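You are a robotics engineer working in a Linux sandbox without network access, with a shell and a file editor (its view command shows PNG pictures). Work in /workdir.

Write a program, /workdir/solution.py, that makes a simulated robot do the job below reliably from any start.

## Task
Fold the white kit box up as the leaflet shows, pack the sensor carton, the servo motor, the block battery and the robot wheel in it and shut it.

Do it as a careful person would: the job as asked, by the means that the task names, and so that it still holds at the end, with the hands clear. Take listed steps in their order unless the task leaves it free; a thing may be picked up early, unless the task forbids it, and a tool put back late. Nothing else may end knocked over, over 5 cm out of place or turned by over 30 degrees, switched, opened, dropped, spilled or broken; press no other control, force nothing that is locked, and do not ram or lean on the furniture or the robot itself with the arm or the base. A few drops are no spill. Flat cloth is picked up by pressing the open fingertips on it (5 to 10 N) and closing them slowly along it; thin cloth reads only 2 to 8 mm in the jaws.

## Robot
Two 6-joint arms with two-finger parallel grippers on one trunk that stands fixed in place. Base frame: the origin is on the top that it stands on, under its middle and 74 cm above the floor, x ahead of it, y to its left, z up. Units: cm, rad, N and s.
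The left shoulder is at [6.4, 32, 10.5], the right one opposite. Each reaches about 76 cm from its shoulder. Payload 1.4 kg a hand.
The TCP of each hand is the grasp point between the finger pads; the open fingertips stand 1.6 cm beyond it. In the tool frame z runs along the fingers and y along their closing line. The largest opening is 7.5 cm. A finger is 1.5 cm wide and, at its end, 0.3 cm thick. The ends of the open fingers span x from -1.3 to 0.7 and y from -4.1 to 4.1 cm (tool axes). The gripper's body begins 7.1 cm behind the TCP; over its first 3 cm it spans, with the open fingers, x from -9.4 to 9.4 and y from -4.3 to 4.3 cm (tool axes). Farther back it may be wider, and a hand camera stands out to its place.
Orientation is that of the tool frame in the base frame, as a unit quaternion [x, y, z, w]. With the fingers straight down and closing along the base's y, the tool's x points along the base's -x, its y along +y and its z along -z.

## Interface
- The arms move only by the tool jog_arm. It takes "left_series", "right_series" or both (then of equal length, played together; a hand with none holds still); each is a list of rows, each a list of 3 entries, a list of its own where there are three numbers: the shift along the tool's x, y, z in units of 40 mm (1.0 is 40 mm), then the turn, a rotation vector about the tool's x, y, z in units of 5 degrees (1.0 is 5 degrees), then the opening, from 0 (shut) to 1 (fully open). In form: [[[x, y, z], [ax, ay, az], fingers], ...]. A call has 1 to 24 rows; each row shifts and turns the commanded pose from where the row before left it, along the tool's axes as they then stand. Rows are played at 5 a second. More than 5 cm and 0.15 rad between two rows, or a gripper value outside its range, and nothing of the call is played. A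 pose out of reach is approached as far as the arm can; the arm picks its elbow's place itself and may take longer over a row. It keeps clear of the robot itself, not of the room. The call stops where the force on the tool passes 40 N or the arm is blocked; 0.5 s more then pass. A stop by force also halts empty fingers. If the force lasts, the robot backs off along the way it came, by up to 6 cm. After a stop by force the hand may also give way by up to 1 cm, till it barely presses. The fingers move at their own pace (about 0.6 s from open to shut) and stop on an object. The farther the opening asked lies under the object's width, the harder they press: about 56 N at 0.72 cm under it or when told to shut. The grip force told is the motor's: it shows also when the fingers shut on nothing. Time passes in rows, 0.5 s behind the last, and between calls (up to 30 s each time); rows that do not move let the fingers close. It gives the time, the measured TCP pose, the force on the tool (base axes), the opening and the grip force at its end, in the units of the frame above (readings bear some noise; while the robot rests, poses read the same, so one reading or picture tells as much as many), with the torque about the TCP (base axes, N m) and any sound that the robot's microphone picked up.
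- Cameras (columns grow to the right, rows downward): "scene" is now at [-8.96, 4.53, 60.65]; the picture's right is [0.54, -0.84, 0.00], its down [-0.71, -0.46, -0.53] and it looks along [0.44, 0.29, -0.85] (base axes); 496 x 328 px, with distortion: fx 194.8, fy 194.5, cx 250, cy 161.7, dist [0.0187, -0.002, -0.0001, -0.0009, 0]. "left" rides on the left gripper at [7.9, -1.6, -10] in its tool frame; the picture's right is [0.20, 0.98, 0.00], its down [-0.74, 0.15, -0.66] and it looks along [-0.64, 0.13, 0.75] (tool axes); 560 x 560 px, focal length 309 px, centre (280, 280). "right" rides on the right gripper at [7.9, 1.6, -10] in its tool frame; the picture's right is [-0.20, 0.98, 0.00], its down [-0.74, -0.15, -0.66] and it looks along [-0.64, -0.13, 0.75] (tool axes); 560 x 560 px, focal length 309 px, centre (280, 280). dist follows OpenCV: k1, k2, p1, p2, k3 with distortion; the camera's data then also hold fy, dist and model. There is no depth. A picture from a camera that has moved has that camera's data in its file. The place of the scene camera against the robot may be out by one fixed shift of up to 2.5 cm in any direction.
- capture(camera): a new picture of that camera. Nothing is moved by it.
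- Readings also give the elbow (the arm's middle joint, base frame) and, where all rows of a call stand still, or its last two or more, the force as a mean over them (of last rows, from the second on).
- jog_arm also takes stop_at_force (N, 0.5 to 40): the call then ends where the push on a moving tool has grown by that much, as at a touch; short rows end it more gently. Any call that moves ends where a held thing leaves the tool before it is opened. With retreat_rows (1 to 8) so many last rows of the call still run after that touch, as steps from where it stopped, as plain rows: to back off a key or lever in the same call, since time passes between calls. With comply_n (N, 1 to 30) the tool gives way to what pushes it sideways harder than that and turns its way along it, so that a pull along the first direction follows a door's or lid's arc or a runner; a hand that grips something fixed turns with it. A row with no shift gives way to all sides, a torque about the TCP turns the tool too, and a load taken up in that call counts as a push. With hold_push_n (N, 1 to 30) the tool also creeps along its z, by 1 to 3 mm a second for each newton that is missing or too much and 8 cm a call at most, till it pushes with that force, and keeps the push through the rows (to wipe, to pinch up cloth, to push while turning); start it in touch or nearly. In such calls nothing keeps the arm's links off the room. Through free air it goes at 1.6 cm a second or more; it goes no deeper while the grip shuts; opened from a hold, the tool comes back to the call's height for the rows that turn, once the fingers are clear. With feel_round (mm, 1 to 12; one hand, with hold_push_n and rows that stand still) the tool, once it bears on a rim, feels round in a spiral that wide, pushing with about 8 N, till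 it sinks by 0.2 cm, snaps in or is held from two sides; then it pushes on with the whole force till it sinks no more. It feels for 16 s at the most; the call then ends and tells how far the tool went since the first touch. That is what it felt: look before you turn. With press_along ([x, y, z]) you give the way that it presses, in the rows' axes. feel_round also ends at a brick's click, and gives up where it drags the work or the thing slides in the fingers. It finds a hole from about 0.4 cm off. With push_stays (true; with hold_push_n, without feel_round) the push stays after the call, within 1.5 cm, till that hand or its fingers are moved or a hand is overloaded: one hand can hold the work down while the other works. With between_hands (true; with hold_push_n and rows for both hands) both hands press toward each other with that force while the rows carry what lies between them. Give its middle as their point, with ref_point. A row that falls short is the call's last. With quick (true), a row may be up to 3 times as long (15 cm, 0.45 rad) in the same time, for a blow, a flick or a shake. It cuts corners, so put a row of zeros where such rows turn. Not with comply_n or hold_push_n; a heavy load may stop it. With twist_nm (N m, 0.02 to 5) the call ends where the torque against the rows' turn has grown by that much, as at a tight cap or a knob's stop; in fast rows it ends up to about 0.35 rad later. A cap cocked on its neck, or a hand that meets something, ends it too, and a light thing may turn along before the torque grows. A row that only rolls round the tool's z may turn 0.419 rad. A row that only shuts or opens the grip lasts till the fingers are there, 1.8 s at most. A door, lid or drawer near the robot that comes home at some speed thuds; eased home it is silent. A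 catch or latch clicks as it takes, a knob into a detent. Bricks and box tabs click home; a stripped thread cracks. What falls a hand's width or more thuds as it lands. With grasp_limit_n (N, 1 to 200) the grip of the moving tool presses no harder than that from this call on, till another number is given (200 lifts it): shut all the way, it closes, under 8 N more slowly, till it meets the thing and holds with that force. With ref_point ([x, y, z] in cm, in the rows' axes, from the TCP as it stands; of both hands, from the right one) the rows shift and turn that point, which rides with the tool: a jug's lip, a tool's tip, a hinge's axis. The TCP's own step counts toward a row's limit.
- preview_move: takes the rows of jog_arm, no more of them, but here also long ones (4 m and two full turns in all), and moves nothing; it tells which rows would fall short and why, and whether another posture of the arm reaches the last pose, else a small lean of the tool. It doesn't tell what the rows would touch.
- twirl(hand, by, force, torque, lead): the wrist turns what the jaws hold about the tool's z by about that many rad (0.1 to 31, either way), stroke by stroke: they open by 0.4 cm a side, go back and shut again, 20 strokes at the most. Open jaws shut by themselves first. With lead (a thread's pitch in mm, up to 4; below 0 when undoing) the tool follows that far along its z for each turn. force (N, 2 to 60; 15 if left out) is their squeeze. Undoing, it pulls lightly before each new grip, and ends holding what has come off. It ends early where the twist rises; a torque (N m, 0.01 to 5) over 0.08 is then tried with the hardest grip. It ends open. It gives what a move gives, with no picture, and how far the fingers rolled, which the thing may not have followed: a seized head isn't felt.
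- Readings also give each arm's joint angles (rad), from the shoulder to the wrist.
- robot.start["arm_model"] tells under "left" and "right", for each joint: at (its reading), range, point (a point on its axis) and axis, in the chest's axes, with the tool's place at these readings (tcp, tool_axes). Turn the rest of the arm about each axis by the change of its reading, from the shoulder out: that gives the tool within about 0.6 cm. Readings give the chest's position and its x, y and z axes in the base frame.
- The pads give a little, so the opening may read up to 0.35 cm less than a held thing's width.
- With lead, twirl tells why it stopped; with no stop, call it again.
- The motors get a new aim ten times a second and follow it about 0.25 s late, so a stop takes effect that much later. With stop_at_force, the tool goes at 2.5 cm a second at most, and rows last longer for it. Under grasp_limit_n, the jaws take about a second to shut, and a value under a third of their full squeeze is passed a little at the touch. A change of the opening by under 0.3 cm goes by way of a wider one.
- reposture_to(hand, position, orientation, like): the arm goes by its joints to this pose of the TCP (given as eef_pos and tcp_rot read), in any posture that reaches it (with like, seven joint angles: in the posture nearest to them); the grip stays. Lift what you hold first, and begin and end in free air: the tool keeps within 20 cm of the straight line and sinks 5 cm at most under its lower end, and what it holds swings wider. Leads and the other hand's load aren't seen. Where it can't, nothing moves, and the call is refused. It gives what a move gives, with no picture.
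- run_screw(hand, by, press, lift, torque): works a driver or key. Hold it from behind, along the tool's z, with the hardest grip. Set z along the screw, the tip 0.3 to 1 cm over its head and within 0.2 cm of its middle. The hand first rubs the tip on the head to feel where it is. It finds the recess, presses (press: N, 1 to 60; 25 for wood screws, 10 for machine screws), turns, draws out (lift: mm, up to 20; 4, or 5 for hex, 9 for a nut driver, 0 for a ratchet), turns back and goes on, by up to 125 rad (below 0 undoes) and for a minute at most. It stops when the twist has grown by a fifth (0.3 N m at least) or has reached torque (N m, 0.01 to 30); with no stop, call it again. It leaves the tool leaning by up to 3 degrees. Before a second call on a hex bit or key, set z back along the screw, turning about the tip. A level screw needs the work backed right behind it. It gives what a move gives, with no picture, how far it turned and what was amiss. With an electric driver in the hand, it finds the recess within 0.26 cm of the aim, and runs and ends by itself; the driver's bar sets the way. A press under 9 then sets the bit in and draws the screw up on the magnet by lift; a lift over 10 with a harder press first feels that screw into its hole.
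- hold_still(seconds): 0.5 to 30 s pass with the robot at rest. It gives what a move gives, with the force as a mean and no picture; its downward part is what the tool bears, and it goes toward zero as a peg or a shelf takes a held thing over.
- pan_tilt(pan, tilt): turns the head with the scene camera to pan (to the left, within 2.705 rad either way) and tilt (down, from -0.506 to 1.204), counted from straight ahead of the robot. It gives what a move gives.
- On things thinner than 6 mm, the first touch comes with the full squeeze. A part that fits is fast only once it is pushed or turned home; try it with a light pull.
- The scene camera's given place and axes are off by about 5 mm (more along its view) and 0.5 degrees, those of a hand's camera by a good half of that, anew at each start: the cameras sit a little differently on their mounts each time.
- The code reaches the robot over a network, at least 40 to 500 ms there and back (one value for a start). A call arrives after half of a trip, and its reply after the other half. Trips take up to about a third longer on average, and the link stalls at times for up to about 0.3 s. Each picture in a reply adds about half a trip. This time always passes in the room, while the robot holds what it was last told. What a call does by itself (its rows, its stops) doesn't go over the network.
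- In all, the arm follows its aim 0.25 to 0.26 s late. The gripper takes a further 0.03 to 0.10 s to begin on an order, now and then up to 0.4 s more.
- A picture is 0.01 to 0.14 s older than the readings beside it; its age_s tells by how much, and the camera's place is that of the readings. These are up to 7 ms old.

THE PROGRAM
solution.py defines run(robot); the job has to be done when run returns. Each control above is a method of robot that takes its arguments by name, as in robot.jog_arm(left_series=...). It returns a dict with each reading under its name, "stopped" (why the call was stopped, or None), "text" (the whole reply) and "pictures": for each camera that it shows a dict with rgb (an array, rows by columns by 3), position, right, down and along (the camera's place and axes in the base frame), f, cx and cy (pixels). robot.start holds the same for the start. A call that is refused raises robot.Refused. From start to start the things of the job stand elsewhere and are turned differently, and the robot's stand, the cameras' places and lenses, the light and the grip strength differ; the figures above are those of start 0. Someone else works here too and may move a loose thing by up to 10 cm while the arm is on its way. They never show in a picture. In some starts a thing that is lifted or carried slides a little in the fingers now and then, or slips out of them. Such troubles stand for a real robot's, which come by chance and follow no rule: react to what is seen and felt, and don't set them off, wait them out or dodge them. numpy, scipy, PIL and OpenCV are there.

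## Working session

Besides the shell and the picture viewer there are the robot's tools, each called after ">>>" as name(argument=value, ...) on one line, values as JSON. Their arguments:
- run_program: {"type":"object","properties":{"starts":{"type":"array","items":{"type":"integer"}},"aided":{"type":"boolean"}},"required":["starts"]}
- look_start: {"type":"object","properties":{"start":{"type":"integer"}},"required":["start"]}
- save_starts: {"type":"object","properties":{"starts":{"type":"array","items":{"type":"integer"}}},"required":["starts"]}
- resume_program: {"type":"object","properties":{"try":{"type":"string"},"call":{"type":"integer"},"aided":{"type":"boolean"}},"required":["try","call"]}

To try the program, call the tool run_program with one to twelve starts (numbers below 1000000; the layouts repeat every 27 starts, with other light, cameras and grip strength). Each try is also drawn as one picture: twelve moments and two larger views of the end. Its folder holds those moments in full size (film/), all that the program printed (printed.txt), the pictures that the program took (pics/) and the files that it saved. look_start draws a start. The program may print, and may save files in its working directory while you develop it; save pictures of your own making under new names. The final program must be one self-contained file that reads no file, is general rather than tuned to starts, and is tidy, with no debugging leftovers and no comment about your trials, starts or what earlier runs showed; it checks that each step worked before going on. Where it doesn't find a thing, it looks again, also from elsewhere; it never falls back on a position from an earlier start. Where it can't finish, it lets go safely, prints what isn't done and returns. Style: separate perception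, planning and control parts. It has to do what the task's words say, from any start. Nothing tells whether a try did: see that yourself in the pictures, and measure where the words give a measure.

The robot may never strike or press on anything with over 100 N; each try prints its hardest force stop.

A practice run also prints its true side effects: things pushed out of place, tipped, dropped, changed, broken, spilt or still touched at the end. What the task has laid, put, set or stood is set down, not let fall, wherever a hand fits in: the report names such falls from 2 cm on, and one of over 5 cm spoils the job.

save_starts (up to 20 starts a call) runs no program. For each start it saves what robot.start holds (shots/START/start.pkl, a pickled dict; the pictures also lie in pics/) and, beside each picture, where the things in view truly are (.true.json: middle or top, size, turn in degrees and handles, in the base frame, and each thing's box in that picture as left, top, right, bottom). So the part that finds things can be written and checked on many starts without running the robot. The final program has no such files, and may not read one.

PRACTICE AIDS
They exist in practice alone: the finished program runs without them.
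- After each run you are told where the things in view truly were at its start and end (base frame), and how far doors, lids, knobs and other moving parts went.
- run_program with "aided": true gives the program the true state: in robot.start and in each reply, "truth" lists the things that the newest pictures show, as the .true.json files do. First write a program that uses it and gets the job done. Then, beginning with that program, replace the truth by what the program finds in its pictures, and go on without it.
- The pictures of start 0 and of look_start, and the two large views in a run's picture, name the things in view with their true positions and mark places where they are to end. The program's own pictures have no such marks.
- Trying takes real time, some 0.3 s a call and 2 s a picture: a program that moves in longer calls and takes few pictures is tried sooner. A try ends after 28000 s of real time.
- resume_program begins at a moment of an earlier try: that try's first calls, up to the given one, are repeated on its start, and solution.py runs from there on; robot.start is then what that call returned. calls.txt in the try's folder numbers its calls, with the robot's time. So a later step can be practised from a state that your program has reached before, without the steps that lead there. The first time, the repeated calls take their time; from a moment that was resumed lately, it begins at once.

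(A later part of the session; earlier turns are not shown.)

View /workdir/view/b.png

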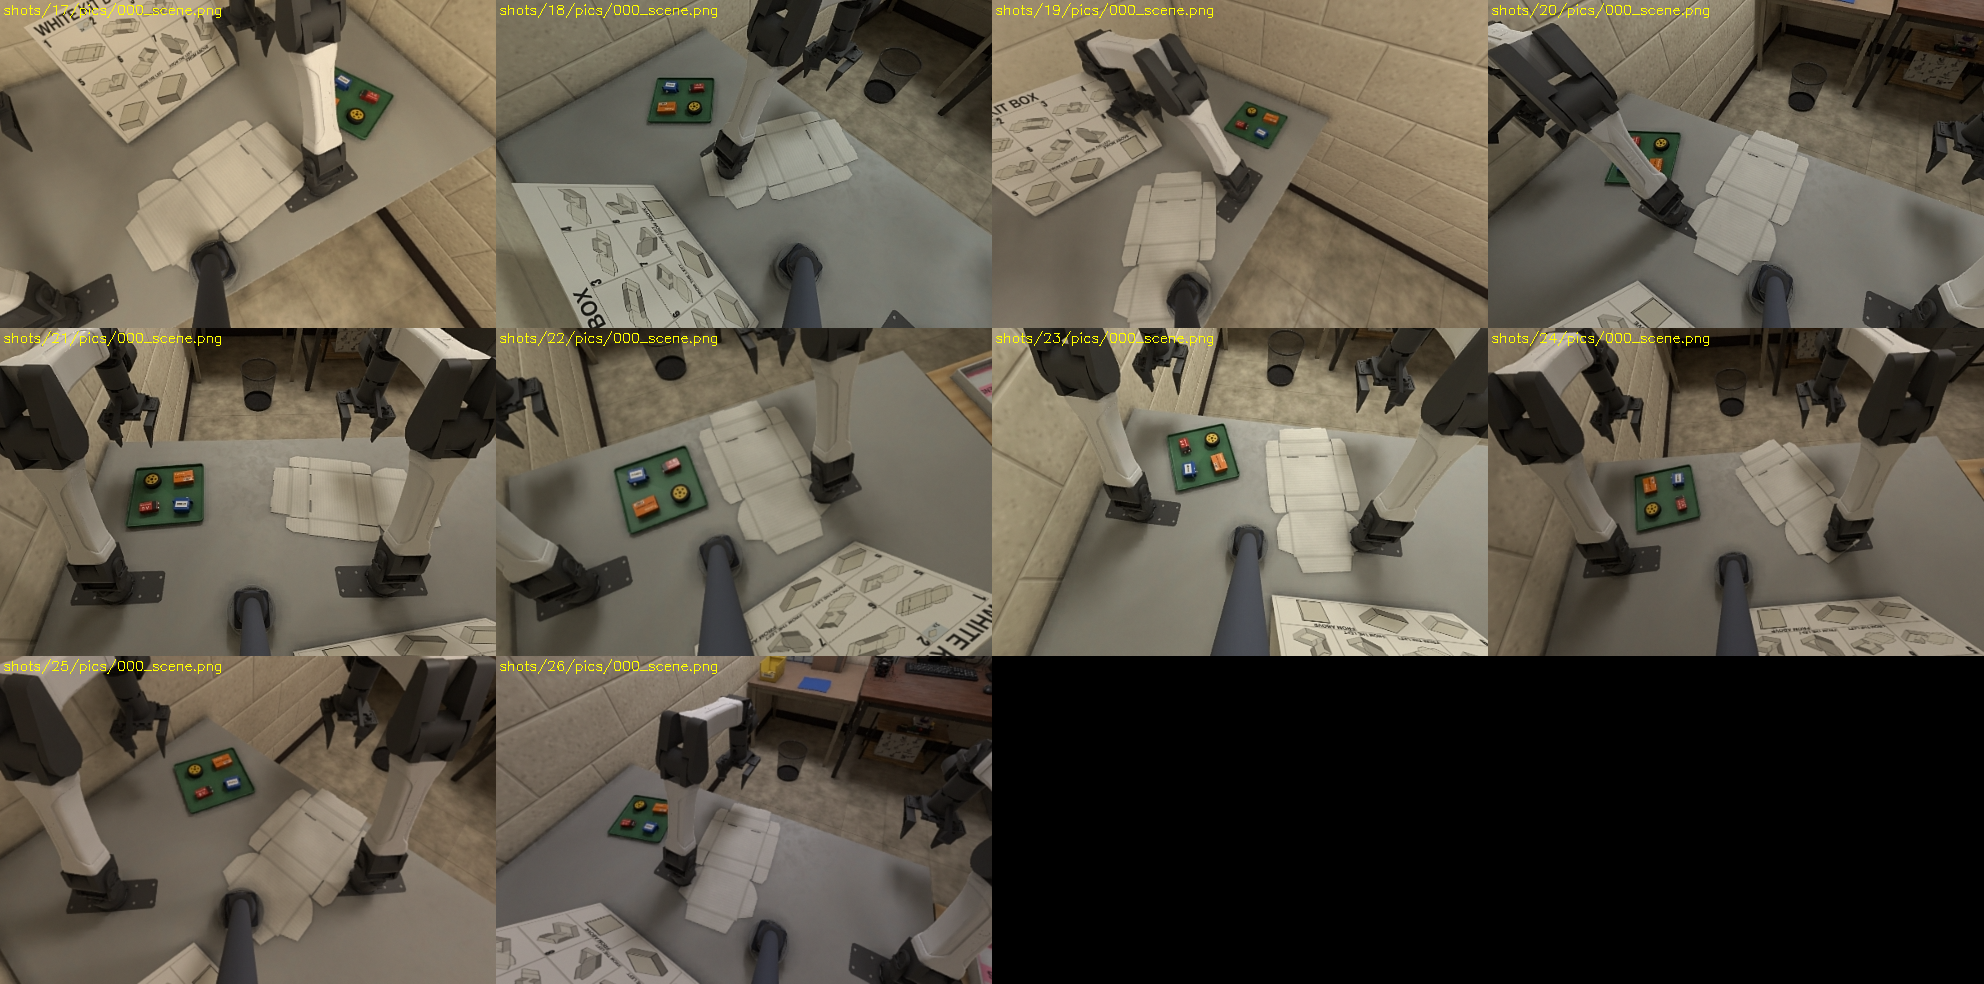

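View /workdir/view/a.png

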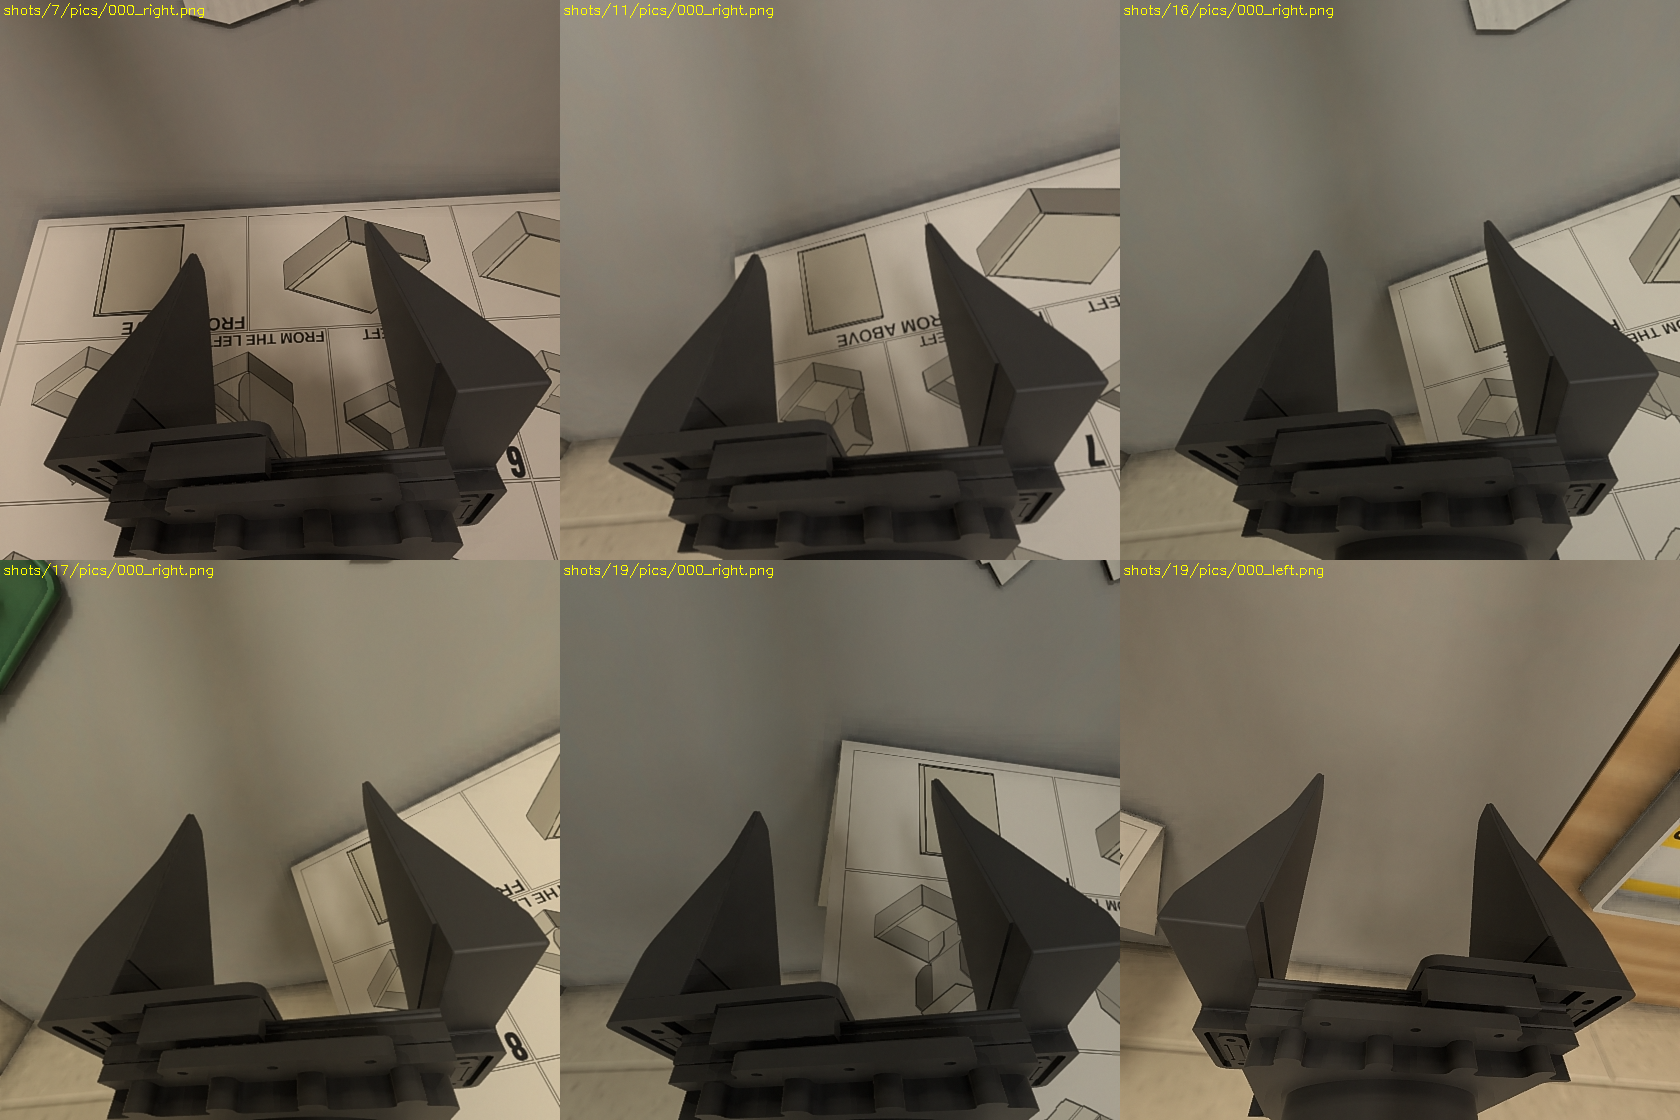

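```bash
cd /workdir; cat > solution.py <<'E'
import numpy as np, pickle, cv2
from scipy.spatial.transform import Rotation as Rot
def pose(r,h): return np.array(r[h+'_eef_pos']), Rot.from_quat(r[h+'_tcp_rot']).as_matrix()
def look_pose(hand,cam,target,up):
    s=1 if hand=='right' else -1
    Ct=np.array([[-0.2*s,0.98,0],[-0.74,-0.15*s,-0.66],[-0.64,-0.13*s,0.75]]).T
    a=np.array(target,float)-cam; a/=np.linalg.norm(a)
    d=-np.array(up,float); d-=a*(d@a); d/=np.linalg.norm(d)
    R=np.c_[np.cross(d,a),d,a]@Ct.T
    R=Rot.from_matrix(R).as_matrix()
    return np.array(cam)-R@np.array([7.9,1.6*s,-10]),R
def run(robot):
    r=robot.start
    print([k for k in dir(robot) if not k.startswith('_')])
    p,R=pose(r,'right')
    r=robot.jog_arm(right_series=[[[0,0,-0.5],[0,0,0],1]]*4)
    print(r['text']); print(r.keys(), r['pictures'].keys())
    r=robot.jog_arm(right_series=[[[0,0,0],[0,0,0],1]]*2)
    print(r['text'])
    r=robot.jog_arm(right_series=[[[0,0,0],[0,0,0],1]]*2)
    print(r['text'])
    r=robot.preview_move(right_series=[[[0,0,-20],[0,0,0],1]])
    print(r)
    for cam,tg in [((27,-22,24),(50,-20,19)),((32,-28,20),(50,-27,17)),((32,-14,20),(50,-10,17))]:
        p,R=look_pose('right',np.array(cam),tg,(0,0,-1))
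        print(p,R)
        try:
            r=robot.reposture_to(hand='right',position=list(p),orientation=list(Rot.from_matrix(R).as_quat()))
            print(r['text'])
            r=robot.capture(camera='right')
        except robot.Refused as e: print('refused',e)
E

```

```text
(no output)
```

>>> run_program(starts=[11], aided=true)

```text
start 11: the program ran to its end; ended at 8 s after 10 calls; force stops 0; side effects: none; picture: runs/003_start11/film.png
truly, at the start (base frame, cm): white kit box middle [20.4, -8.3, 0.2], turned -25.0 degrees; sensor carton middle [14.7, -60.8, 1.3], turned -174.0 degrees; white kit box inside top [20.4, -8.1, 0.3], turned -25.0 degrees; servo motor middle [14.4, -52.1, 1.4], turned 177.0 degrees; block battery middle [23.3, -51.8, 1.3], turned -172.0 degrees; robot wheel middle [23.5, -60.4, 1.3], turned -178.0 degrees; kit box leaflet middle [52.6, -17.5, 13.3], turned -83.0 degrees; white kit box right front ear middle [26.0, -21.1, 0.2], turned to -0.0 degrees (shut 90.0, open 0.0); white kit box lid flap middle [31.2, 14.9, 0.2], turned to 0.0 degrees (shut 90.0, open 0.0); white kit box right side middle [29.9, -12.7, 0.2], turned to -0.0 degrees (shut 90.0, open 0.0); white kit box lid middle [27.8, 7.6, 0.2], turned to -0.0 degrees (shut 90.0, open 0.0); white kit box right lid wing middle [36.5, 3.9, 0.2], turned to 0.0 degrees (shut 90.0, open 0.0); white kit box right back ear middle [33.7, -4.6, 0.2], turned to 0.0 degrees (shut 90.0, open 0.0); white kit box wall top middle [15.4, -18.9, 0.2], turned to -0.0 degrees (shut 90.0, open 0.0); white kit box front wall middle [16.5, -16.5, 0.2], turned to -0.0 degrees (shut 90.0, open 0.0); white kit box left lid wing middle [19.3, 11.9, 0.2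], turned to 0.0 degrees (shut 90.0, open 0.0)
truly, at the end (base frame, cm): white kit box middle [20.4, -8.3, 0.2], turned -25.0 degrees; sensor carton middle [14.7, -60.8, 1.3], turned -174.0 degrees; white kit box inside top [20.4, -8.1, 0.3], turned -25.0 degrees; servo motor middle [14.4, -52.1, 1.4], turned 177.0 degrees; block battery middle [23.3, -51.8, 1.3], turned -172.0 degrees; robot wheel middle [23.5, -60.4, 1.3], turned -178.0 degrees; kit box leaflet middle [52.6, -17.5, 13.3], turned -83.0 degrees; white kit box lid flap middle [31.2, 14.9, 0.2], turned to 0.0 degrees (shut 90.0, open 0.0); white kit box right back ear middle [33.7, -4.6, 0.2], turned to 0.0 degrees (shut 90.0, open 0.0); white kit box right side middle [29.9, -12.7, 0.2], turned to -0.0 degrees (shut 90.0, open 0.0); white kit box right lid wing middle [36.5, 3.9, 0.2], turned to 0.0 degrees (shut 90.0, open 0.0); white kit box right front ear middle [26.0, -21.1, 0.2], turned to -0.0 degrees (shut 90.0, open 0.0); white kit box lid middle [27.8, 7.6, 0.2], turned to -0.0 degrees (shut 90.0, open 0.0); white kit box back wall middle [24.2, -0.1, 0.2], turned to -0.0 degrees (shut 90.0, open 0.0); white kit box left lid wing middle [19.3, 11.9, 0.2], turned to 0.0 degrees (shut 90.0, open 0.0); white kit box front wall middle [16.5, -16.5, 0.2], turned to -0.0 degrees (shut 90.0, open 0.0)
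truly, parts that move: white kit box right front ear turns from 90 (shut) to 0 (open) degrees: -0 at the start, -0 to -0 on the way, -0 at the end; white kit box lid flap turns from 90 (shut) to 0 (open) degrees: 0 at the start, 0 to 0 on the way, 0 at the end; white kit box right side turns from 90 (shut) to 0 (open) degrees: -0 at the start, -0 to -0 on the way, -0 at the end; white kit box lid turns from 90 (shut) to 0 (open) degrees: -0 at the start, -0 to -0 on the way, -0 at the end; white kit box right lid wing turns from 90 (shut) to 0 (open) degrees: 0 at the start, 0 to 0 on the way, 0 at the end; white kit box right back ear turns from 90 (shut) to 0 (open) degrees: 0 at the start, 0 to 0 on the way, 0 at the end; white kit box wall top turns from 90 (shut) to 0 (open) degrees: -0 at the start, -0 to -0 on the way, -0 at the end; white kit box front wall turns from 90 (shut) to 0 (open) degrees: -0 at the start, -0 to -0 on the way, -0 at the end
, -0.006, -0.002]
left_ft_force: [0.4, 0.1, 0.2]
left_wrist_torque: [0.0, -0.03, 0.01]
left_gripper_width: 7.5
left_gripper_force: 0.0
left_joint angles: [0.009, 0.436, 0.0, 1.326, 1.381, 1.559, 0.01]
left_elbow: [19.04, 29.81, 34.34]
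right_eef_pos: [39.46, -20.84, 21.02]
right_tcp_rot: [-0.133, 0.94, -0.014, 0.315]
right_ft_force: [1.3, 0.9, 3.3]
right_wrist_torque: [0.02, 0.06, -0.03]
right_gripper_width: 7.48
right_gripper_force: 0.1
right_joint angles: [0.335, -0.089, 0.0, 1.655, 0.948, 1.714, 0.009]
right_elbow: [5.66, -29.92, 36.8]
chest position: [-0.01, 0.01, 10.49]
chest axes: [[1.0, 0.0, 0.0], [0.0, 1.0, 0.0], [0.0, 0.0, 1.0]]
head pan, tilt: [-0.524, 1.066]
[ 44.55824552 -27.29392217  17.39963009] [[-0.74444387 -0.20815462  0.63440915]
 [-0.24106295  0.9698656   0.03534655]
 [-0.62264916 -0.12661902 -0.77218887]]
time: 6.4
left_eef_pos: [39.88, 29.45, 11.6]
left_tcp_rot: [0.0, 1.0, -0.006, -0.002]
left_ft_force: [-0.7, 0.2, -0.8]
left_wrist_torque: [-0.02, -0.01, -0.02]
left_gripper_width: 7.5
left_gripper_force: 0.1
left_joint angles: [0.009, 0.436, 0.0, 1.326, 1.381, 1.559, 0.01]
left_elbow: [19.04, 29.81, 34.34]
right_eef_pos: [44.49, -27.28, 17.9]
right_tcp_rot: [-0.117, 0.933, -0.025, 0.34]
right_ft_force: [-2.4, 0.6, 0.3]
right_wrist_torque: [0.01, 0.05, -0.03]
right_gripper_width: 7.48
right_gripper_force: 0.0
right_joint angles: [0.101, -0.024, 0.0, 1.747, 0.723, 1.602, -0.159]
right_elbow: [7.48, -30.03, 37.12]
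chest position: [-0.01, 0.01, 10.49]
chest axes: [[1.0, 0.0, 0.0], [0.0, 1.0, 0.0], [0.0, 0.0, 1.0]]
head pan, tilt: [-0.524, 1.066]
[ 44.28583115 -11.26122618  17.44510845] [[-0.69319385 -0.36249412  0.62296091]
 [-0.35830463  0.92326841  0.13853967]
 [-0.62537995 -0.12717493 -0.7698873 ]]
time: 8.0
left_eef_pos: [39.88, 29.5, 11.6]
left_tcp_rot: [-0.001, 1.0, -0.006, -0.002]
left_ft_force: [0.8, -0.3, 0.0]
left_wrist_torque: [-0.01, -0.02, 0.03]
left_gripper_width: 7.5
left_gripper_force: 0.1
left_joint angles: [0.009, 0.436, 0.0, 1.326, 1.381, 1.559, 0.01]
left_elbow: [19.04, 29.81, 34.34]
right_eef_pos: [44.22, -11.31, 17.65]
right_tcp_rot: [-0.197, 0.918, 0.007, 0.343]
right_ft_force: [-1.0, -0.5, -0.6]
right_wrist_torque: [0.03, 0.04, 0.05]
right_gripper_width: 7.48
right_gripper_force: 0.1
right_joint angles: [0.524, 0.145, 0.0, 1.576, 0.742, 1.756, 0.035]
right_elbow: [11.12, -27.08, 36.56]
chest position: [-0.01, 0.01, 10.49]
chest axes: [[1.0, 0.0, 0.0], [0.0, 1.0, 0.0], [0.0, 0.0, 1.0]]
head pan, tilt: [-0.524, 1.066]
```

```bash
cd /workdir; ls -R runs/003_start11; cat runs/003_start11/calls.txt; grep -v -E '^left|^chest|^head' runs/003_start11/printed.txt | cut -c1-600
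```

```text
runs/003_start11:
calls.txt
film
film.png
pics
printed.txt
solution.py

runs/003_start11/film:
00_0s.png
01_0s.png
02_0s.png
03_5s.png
04_5s.png
05_5s.png
06_5s.png
07_5s.png
08_5s.png
09_8s.png
10_8s.png
11_8s.png

runs/003_start11/pics:
000_left.json
000_left.png
000_right.json
000_right.png
000_scene.json
000_scene.png
006_right.json
006_right.png
009_right.json
009_right.png
011_right.json
011_right.png
1 1.1 s jog_arm
2 2.2 s jog_arm
3 3.4 s jog_arm
4 3.6 s preview_move
5 4.9 s reposture_to
6 5.2 s capture
7 6.4 s reposture_to
8 6.6 s capture
9 8.0 s reposture_to
10 8.2 s capture
['Refused', 'start']
time: 1.1
right_eef_pos: [39.9, -29.47, 14.92]
right_tcp_rot: [0.001, 1.0, 0.004, -0.003]
right_ft_force: [-4.1, -0.3, -1.8]
right_wrist_torque: [-0.01, -0.04, 0.02]
right_gripper_width: 7.48
right_gripper_force: 0.0
right_joint angles: [0.01, 0.459, 0.0, 1.162, 1.527, 1.562, 0.012]
right_elbow: [19.73, -29.7, 34.13]
right hand out of reach, approached as far as the arm can: row 2 (row 2: joint 4 at its end (1 is at the shoulder); short by 1.5 cm and 0.0 rad)
right joints allow a turn about the tool's z of: [2.094, -2.094]
dict_keys(['stopped', 'text', 'time', 'left_eef_pos', 'left_tcp_rot', 'left_ft_force', 'left_wrist_torque', 'left_gripper_width', 'left_gripper_force', 'left_joint angles', 'left_elbow', 'right_eef_pos', 'right_tcp_rot', 'right_ft_force', 'right_wrist_torque', 'right_gripper_width', 'right_gripper_force', 'right_joint angles', 'right_elbow', 'right hand out of reach, approached as far as the arm can', "right joints allow a turn about the tool's z of", 'chest position', 'chest axes', 'head pan, tilt', 'truth', 'pictures']) dict_keys([])
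time: 2.2
right_eef_pos: [39.91, -29.47, 14.92]
right_tcp_rot: [0.001, 1.0, 0.004, -0.003]
right_ft_force: [-3.2, 0.5, -1.9]
right_mean force: [-3.01, -0.03, -1.35]
right_wrist_torque: [-0.01, -0.07, -0.03]
right_gripper_width: 7.48
right_gripper_force: 0.0
right_joint angles: [0.01, 0.459, 0.0, 1.162, 1.525, 1.562, 0.012]
right_elbow: [19.73, -29.7, 34.13]
right joints allow a turn about the tool's z of: [2.094, -2.094]
time: 3.4
right_eef_pos: [39.91, -29.47, 14.92]
right_tcp_rot: [0.001, 1.0, 0.004, -0.003]
right_ft_force: [-3.7, -1.1, -2.0]
right_mean force: [-3.38, -0.07, -1.4]
right_wrist_torque: [0.02, -0.03, 0.03]
right_gripper_width: 7.48
right_gripper_force: 0.0
right_joint angles: [0.01, 0.459, 0.0, 1.162, 1.527, 1.562, 0.012]
right_elbow: [19.73, -29.7, 34.13]
right joints allow a turn about the tool's z of: [2.094, -2.094]
{'stopped': None, 'text': 'right hand would fall short: row 1 (row 1: joint 4 at its end (1 is at the shoulder); short by 79.9 cm and 0.0 rad; no clear posture reaches the last pose from here)', 'right hand would fall short': 'row 1 (row 1: joint 4 at its end (1 is at the shoulder); short by 79.9 cm and 0.0 rad; no clear posture reaches the last pose from here)', 'truth': [{'name': 'white kit box', 'centre': [20.4, -8.3, 0.2], 'size': [16.3, 13.3, 0.3], 'yaw': -25.0, 'tilt': 0, 'foot_top_z': [0.0, 0.3]}, {'name': 'sensor carton', 'centre': [14.7, -60.8, 1.3], 'size': [5.4, 3.6, 1.8], 'yaw': -1
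[ 39.390114   -20.91418255  20.79436817] [[-0.76566856 -0.24426757  0.59505043]
 [-0.2667298   0.96237585  0.05184534]
 [-0.58532629 -0.11902134 -0.80201437]]
time: 4.9
right_eef_pos: [39.46, -20.84, 21.02]
right_tcp_rot: [-0.133, 0.94, -0.014, 0.315]
right_ft_force: [1.3, 0.9, 3.3]
right_wrist_torque: [0.02, 0.06, -0.03]
right_gripper_width: 7.48
right_gripper_force: 0.1
right_joint angles: [0.335, -0.089, 0.0, 1.655, 0.948, 1.714, 0.009]
right_elbow: [5.66, -29.92, 36.8]
[ 44.55824552 -27.29392217  17.39963009] [[-0.74444387 -0.20815462  0.63440915]
 [-0.24106295  0.9698656   0.03534655]
 [-0.62264916 -0.12661902 -0.77218887]]
time: 6.4
right_eef_pos: [44.49, -27.28, 17.9]
right_tcp_rot: [-0.117, 0.933, -0.025, 0.34]
right_ft_force: [-2.4, 0.6, 0.3]
right_wrist_torque: [0.01, 0.05, -0.03]
right_gripper_width: 7.48
right_gripper_force: 0.0
right_joint angles: [0.101, -0.024, 0.0, 1.747, 0.723, 1.602, -0.159]
right_elbow: [7.48, -30.03, 37.12]
[ 44.28583115 -11.26122618  17.44510845] [[-0.69319385 -0.36249412  0.62296091]
 [-0.35830463  0.92326841  0.13853967]
 [-0.62537995 -0.12717493 -0.7698873 ]]
time: 8.0
right_eef_pos: [44.22, -11.31, 17.65]
right_tcp_rot: [-0.197, 0.918, 0.007, 0.343]
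right_ft_force: [-1.0, -0.5, -0.6]
right_wrist_torque: [0.03, 0.04, 0.05]
right_gripper_width: 7.48
right_gripper_force: 0.1
right_joint angles: [0.524, 0.145, 0.0, 1.576, 0.742, 1.756, 0.035]
right_elbow: [11.12, -27.08, 36.56]
```

View /workdir/runs/003_start11/film.png

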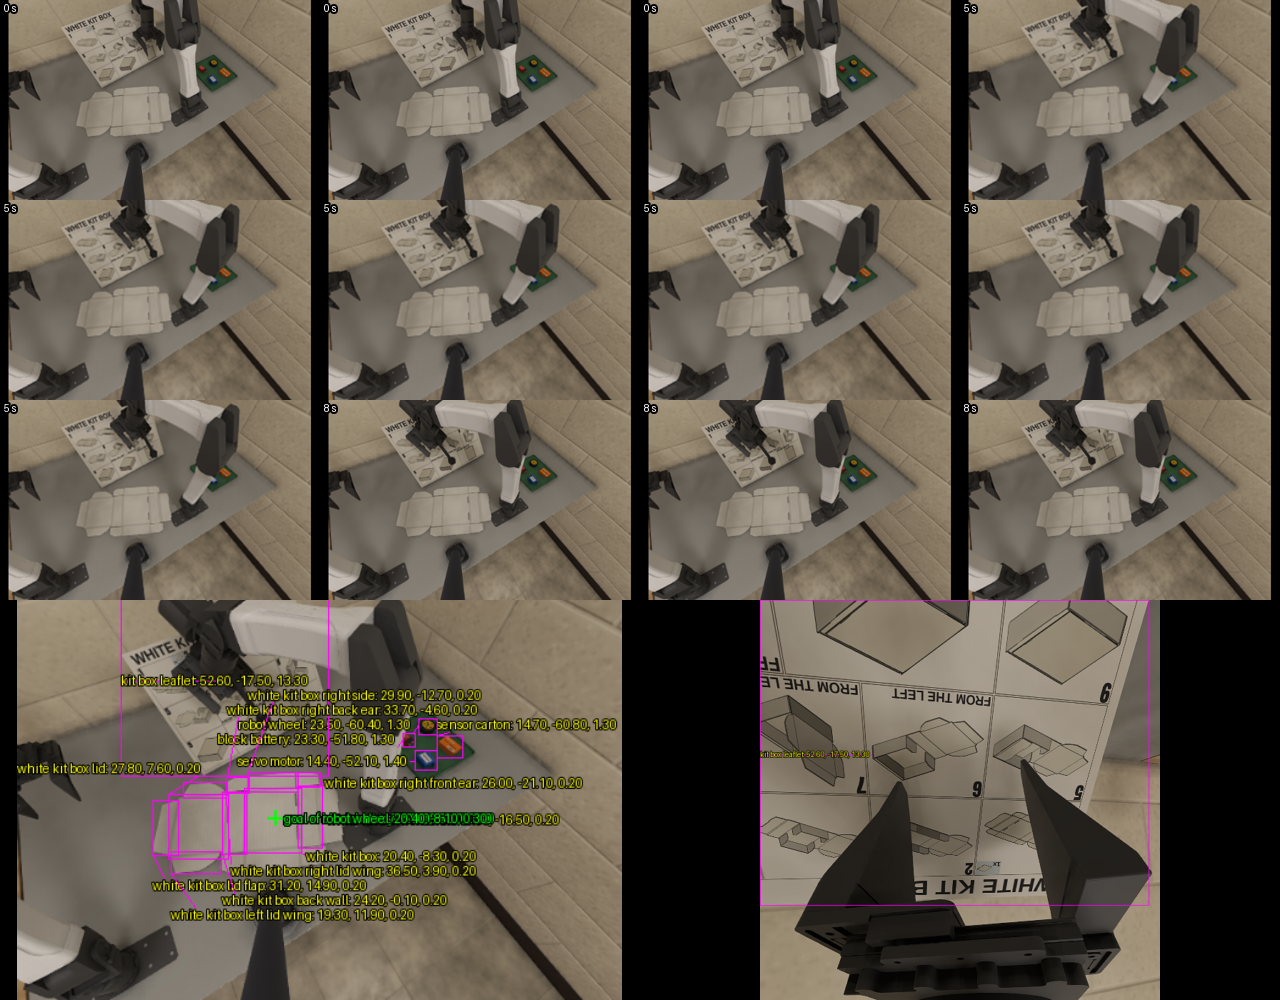

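```bash
cd /workdir; python3 - <<'E'
import cv2,sys
sys.path.insert(0,'tools')
from mont import mont
ims=[cv2.rotate(cv2.imread(f'runs/003_start11/pics/{n}_right.png'),cv2.ROTATE_180)[90:] for n in ('006','009','011')]
mont(ims,'view/a.png',2,1.7)
E
```

```text
(no output)
```

View /workdir/view/a.png

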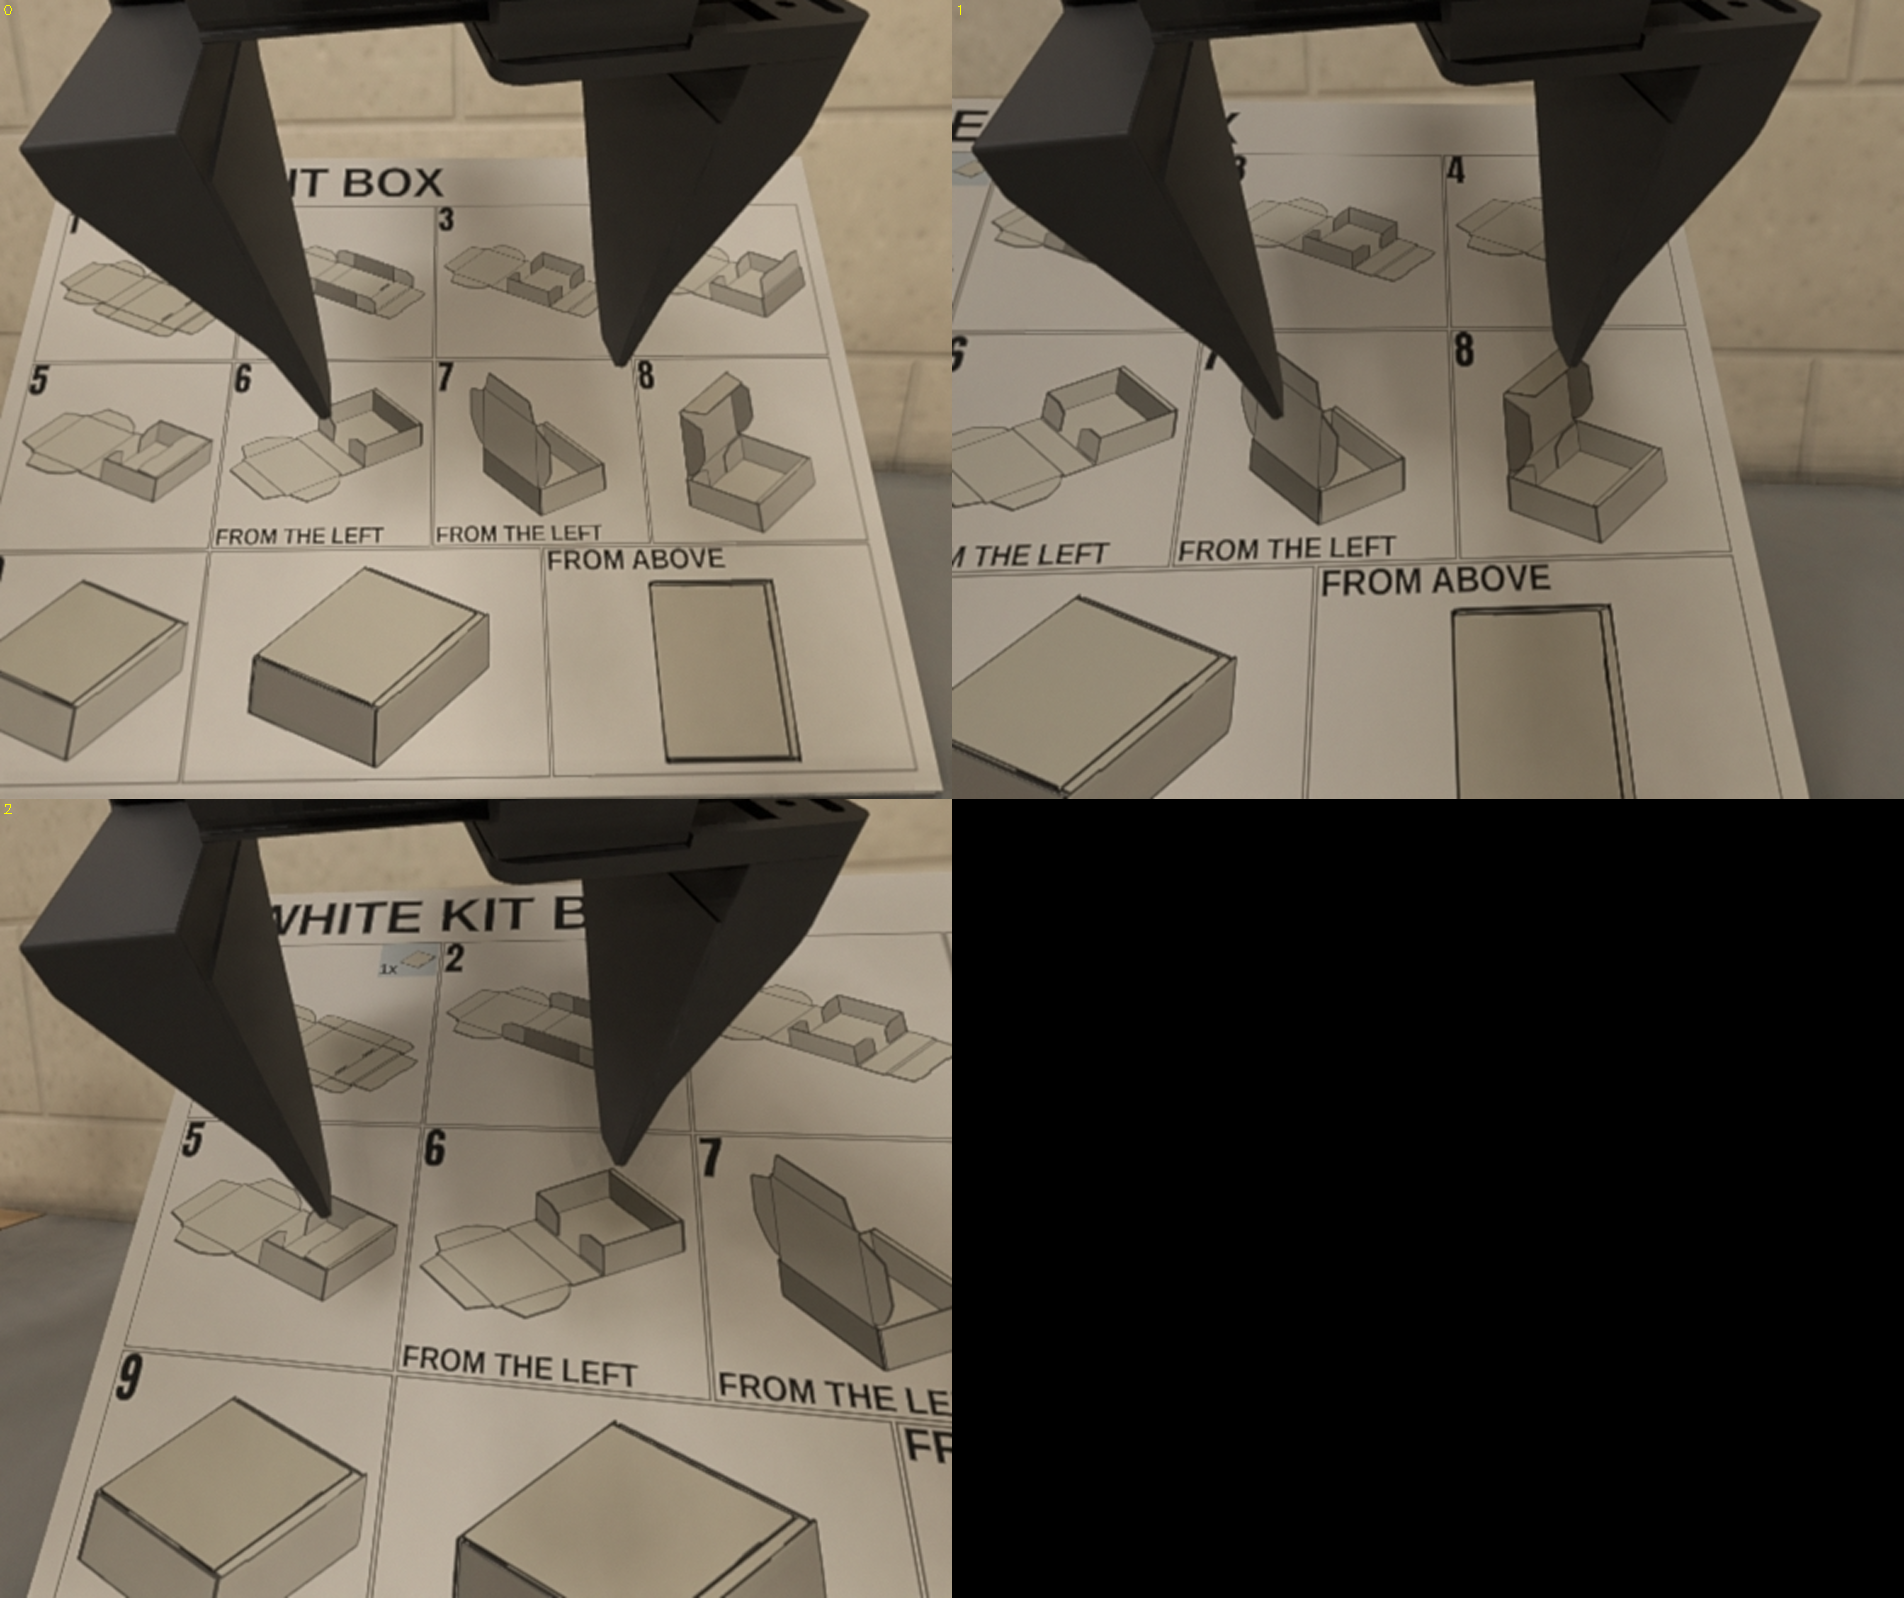

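```bash
cd /workdir; python3 -c "
import importlib
for m in ['mujoco','numba','matplotlib','sklearn','torch','cv2','scipy','numpy','PIL']:
    try: print(m, importlib.import_module(m).__version__)
    except Exception as e: print(m,'none')
"; which gcc g++ cc
python3 - <<'E'
import json,pickle,numpy as np,cv2,sys
sys.path.insert(0,'tools')
from mont import mont
acc={}
ims=[]
for s in range(27):
    T={}
    for c in ['scene','left','right']:
        for t in json.load(open(f'shots/{s}/pics/000_{c}.true.json'))['things']: T[t['name']]=t
    b=T['white kit box']; a=np.radians(b['yaw']-90); c=np.array(b['centre'][:2])
    R=np.array([[np.cos(a),np.sin(a)],[-np.sin(a),np.cos(a)]])
    for n,t in T.items():
        if 'pivot' in t:
            v=list(R@(np.array(t['pivot'][:2])-c))+list(R@(np.array(t['centre'][:2])-c))
            v+=list(R@(np.array(t['handles'][0][:2])-c)) if 'handles' in t else []
            acc.setdefault(n,[]).append(v)
    d=pickle.load(open(f'shots/{s}/start.pkl','rb')); p=d['pictures']['scene']
    X,Y=np.meshgrid(np.linspace(75,-35,275),np.linspace(75,-75,375),indexing='ij')
    P=np.stack([X,Y,0*X],-1)-p['position']
    z=P@p['along']; x=P@p['right']/z; y=P@p['down']/z; r2=x*x+y*y; k=1+p['dist'][0]*r2+p['dist'][1]*r2*r2
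    u=p['cx']+p['f']*x*k; v=p['cy']+p['fy']*y*k; u[(z<1)|(r2>4)]=-9
    im=cv2.remap(p['rgb'][...,::-1].copy(),u.astype('f4'),v.astype('f4'),cv2.INTER_LINEAR)
    for gx in (0,20,40): cv2.line(im,(0,int((75-gx)*2.5)),(374,int((75-gx)*2.5)),(255,128,0),1)
    cv2.line(im,(187,0),(187,274),(255,128,0),1)
    ims.append(im)
mont(ims,'view/a.png',5,1)
for n,v in acc.items(): print(n,len(v),np.round(np.mean(v,0),2))
E
```

```text
mujoco 3.10.0
numba none
matplotlib none
sklearn none
torch none
cv2 4.12.0
scipy 1.16.1
numpy 2.3.5
PIL 12.3.0
white kit box right back ear 12 [ -6.36  10.53  -9.01  10.45 -11.01  10.01]
white kit box right side 21 [-0.02  8.13 -0.04 10.51]
white kit box right front ear 23 [ 6.29 10.6   9.2  10.53 11.49 10.09]
white kit box right lid wing 8 [-17.55   7.68 -17.87   9.4  -18.95  10.75]
white kit box left front ear 25 [  6.34 -10.57   9.26 -10.48  11.53  -9.53]
white kit box left side 22 [  0.02  -8.15   0.02 -10.52]
white kit box left back ear 19 [ -6.3  -10.6   -8.94 -10.5  -10.95  -9.56]
white kit box inner wall 25 [12.03  0.02 14.35  0.03 15.86  0.03]
white kit box wall top 26 [1.135e+01 2.000e-02 1.171e+01 1.000e-02]
white kit box front wall 24 [6.66 0.   9.03 0.01]
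white kit box back wall 21 [-6.66 -0.02 -9.01 -0.03]
white kit box left lid wing 7 [-17.5   -7.78 -17.8   -9.51 -18.86 -10.84]
white kit box lid flap 5 [-23.63  -0.12 -25.56  -0.12 -26.75  -0.11]
white kit box lid 6 [-11.38  -0.05 -17.53  -0.07]which: no gcc in (/usr/local/sbin:/usr/local/bin:/usr/sbin:/usr/bin:/sbin:/bin)
which: no g++ in (/usr/local/sbin:/usr/local/bin:/usr/sbin:/usr/bin:/sbin:/bin)
which: no cc in (/usr/local/sbin:/usr/local/bin:/usr/sbin:/usr/bin:/sbin:/bin)
```

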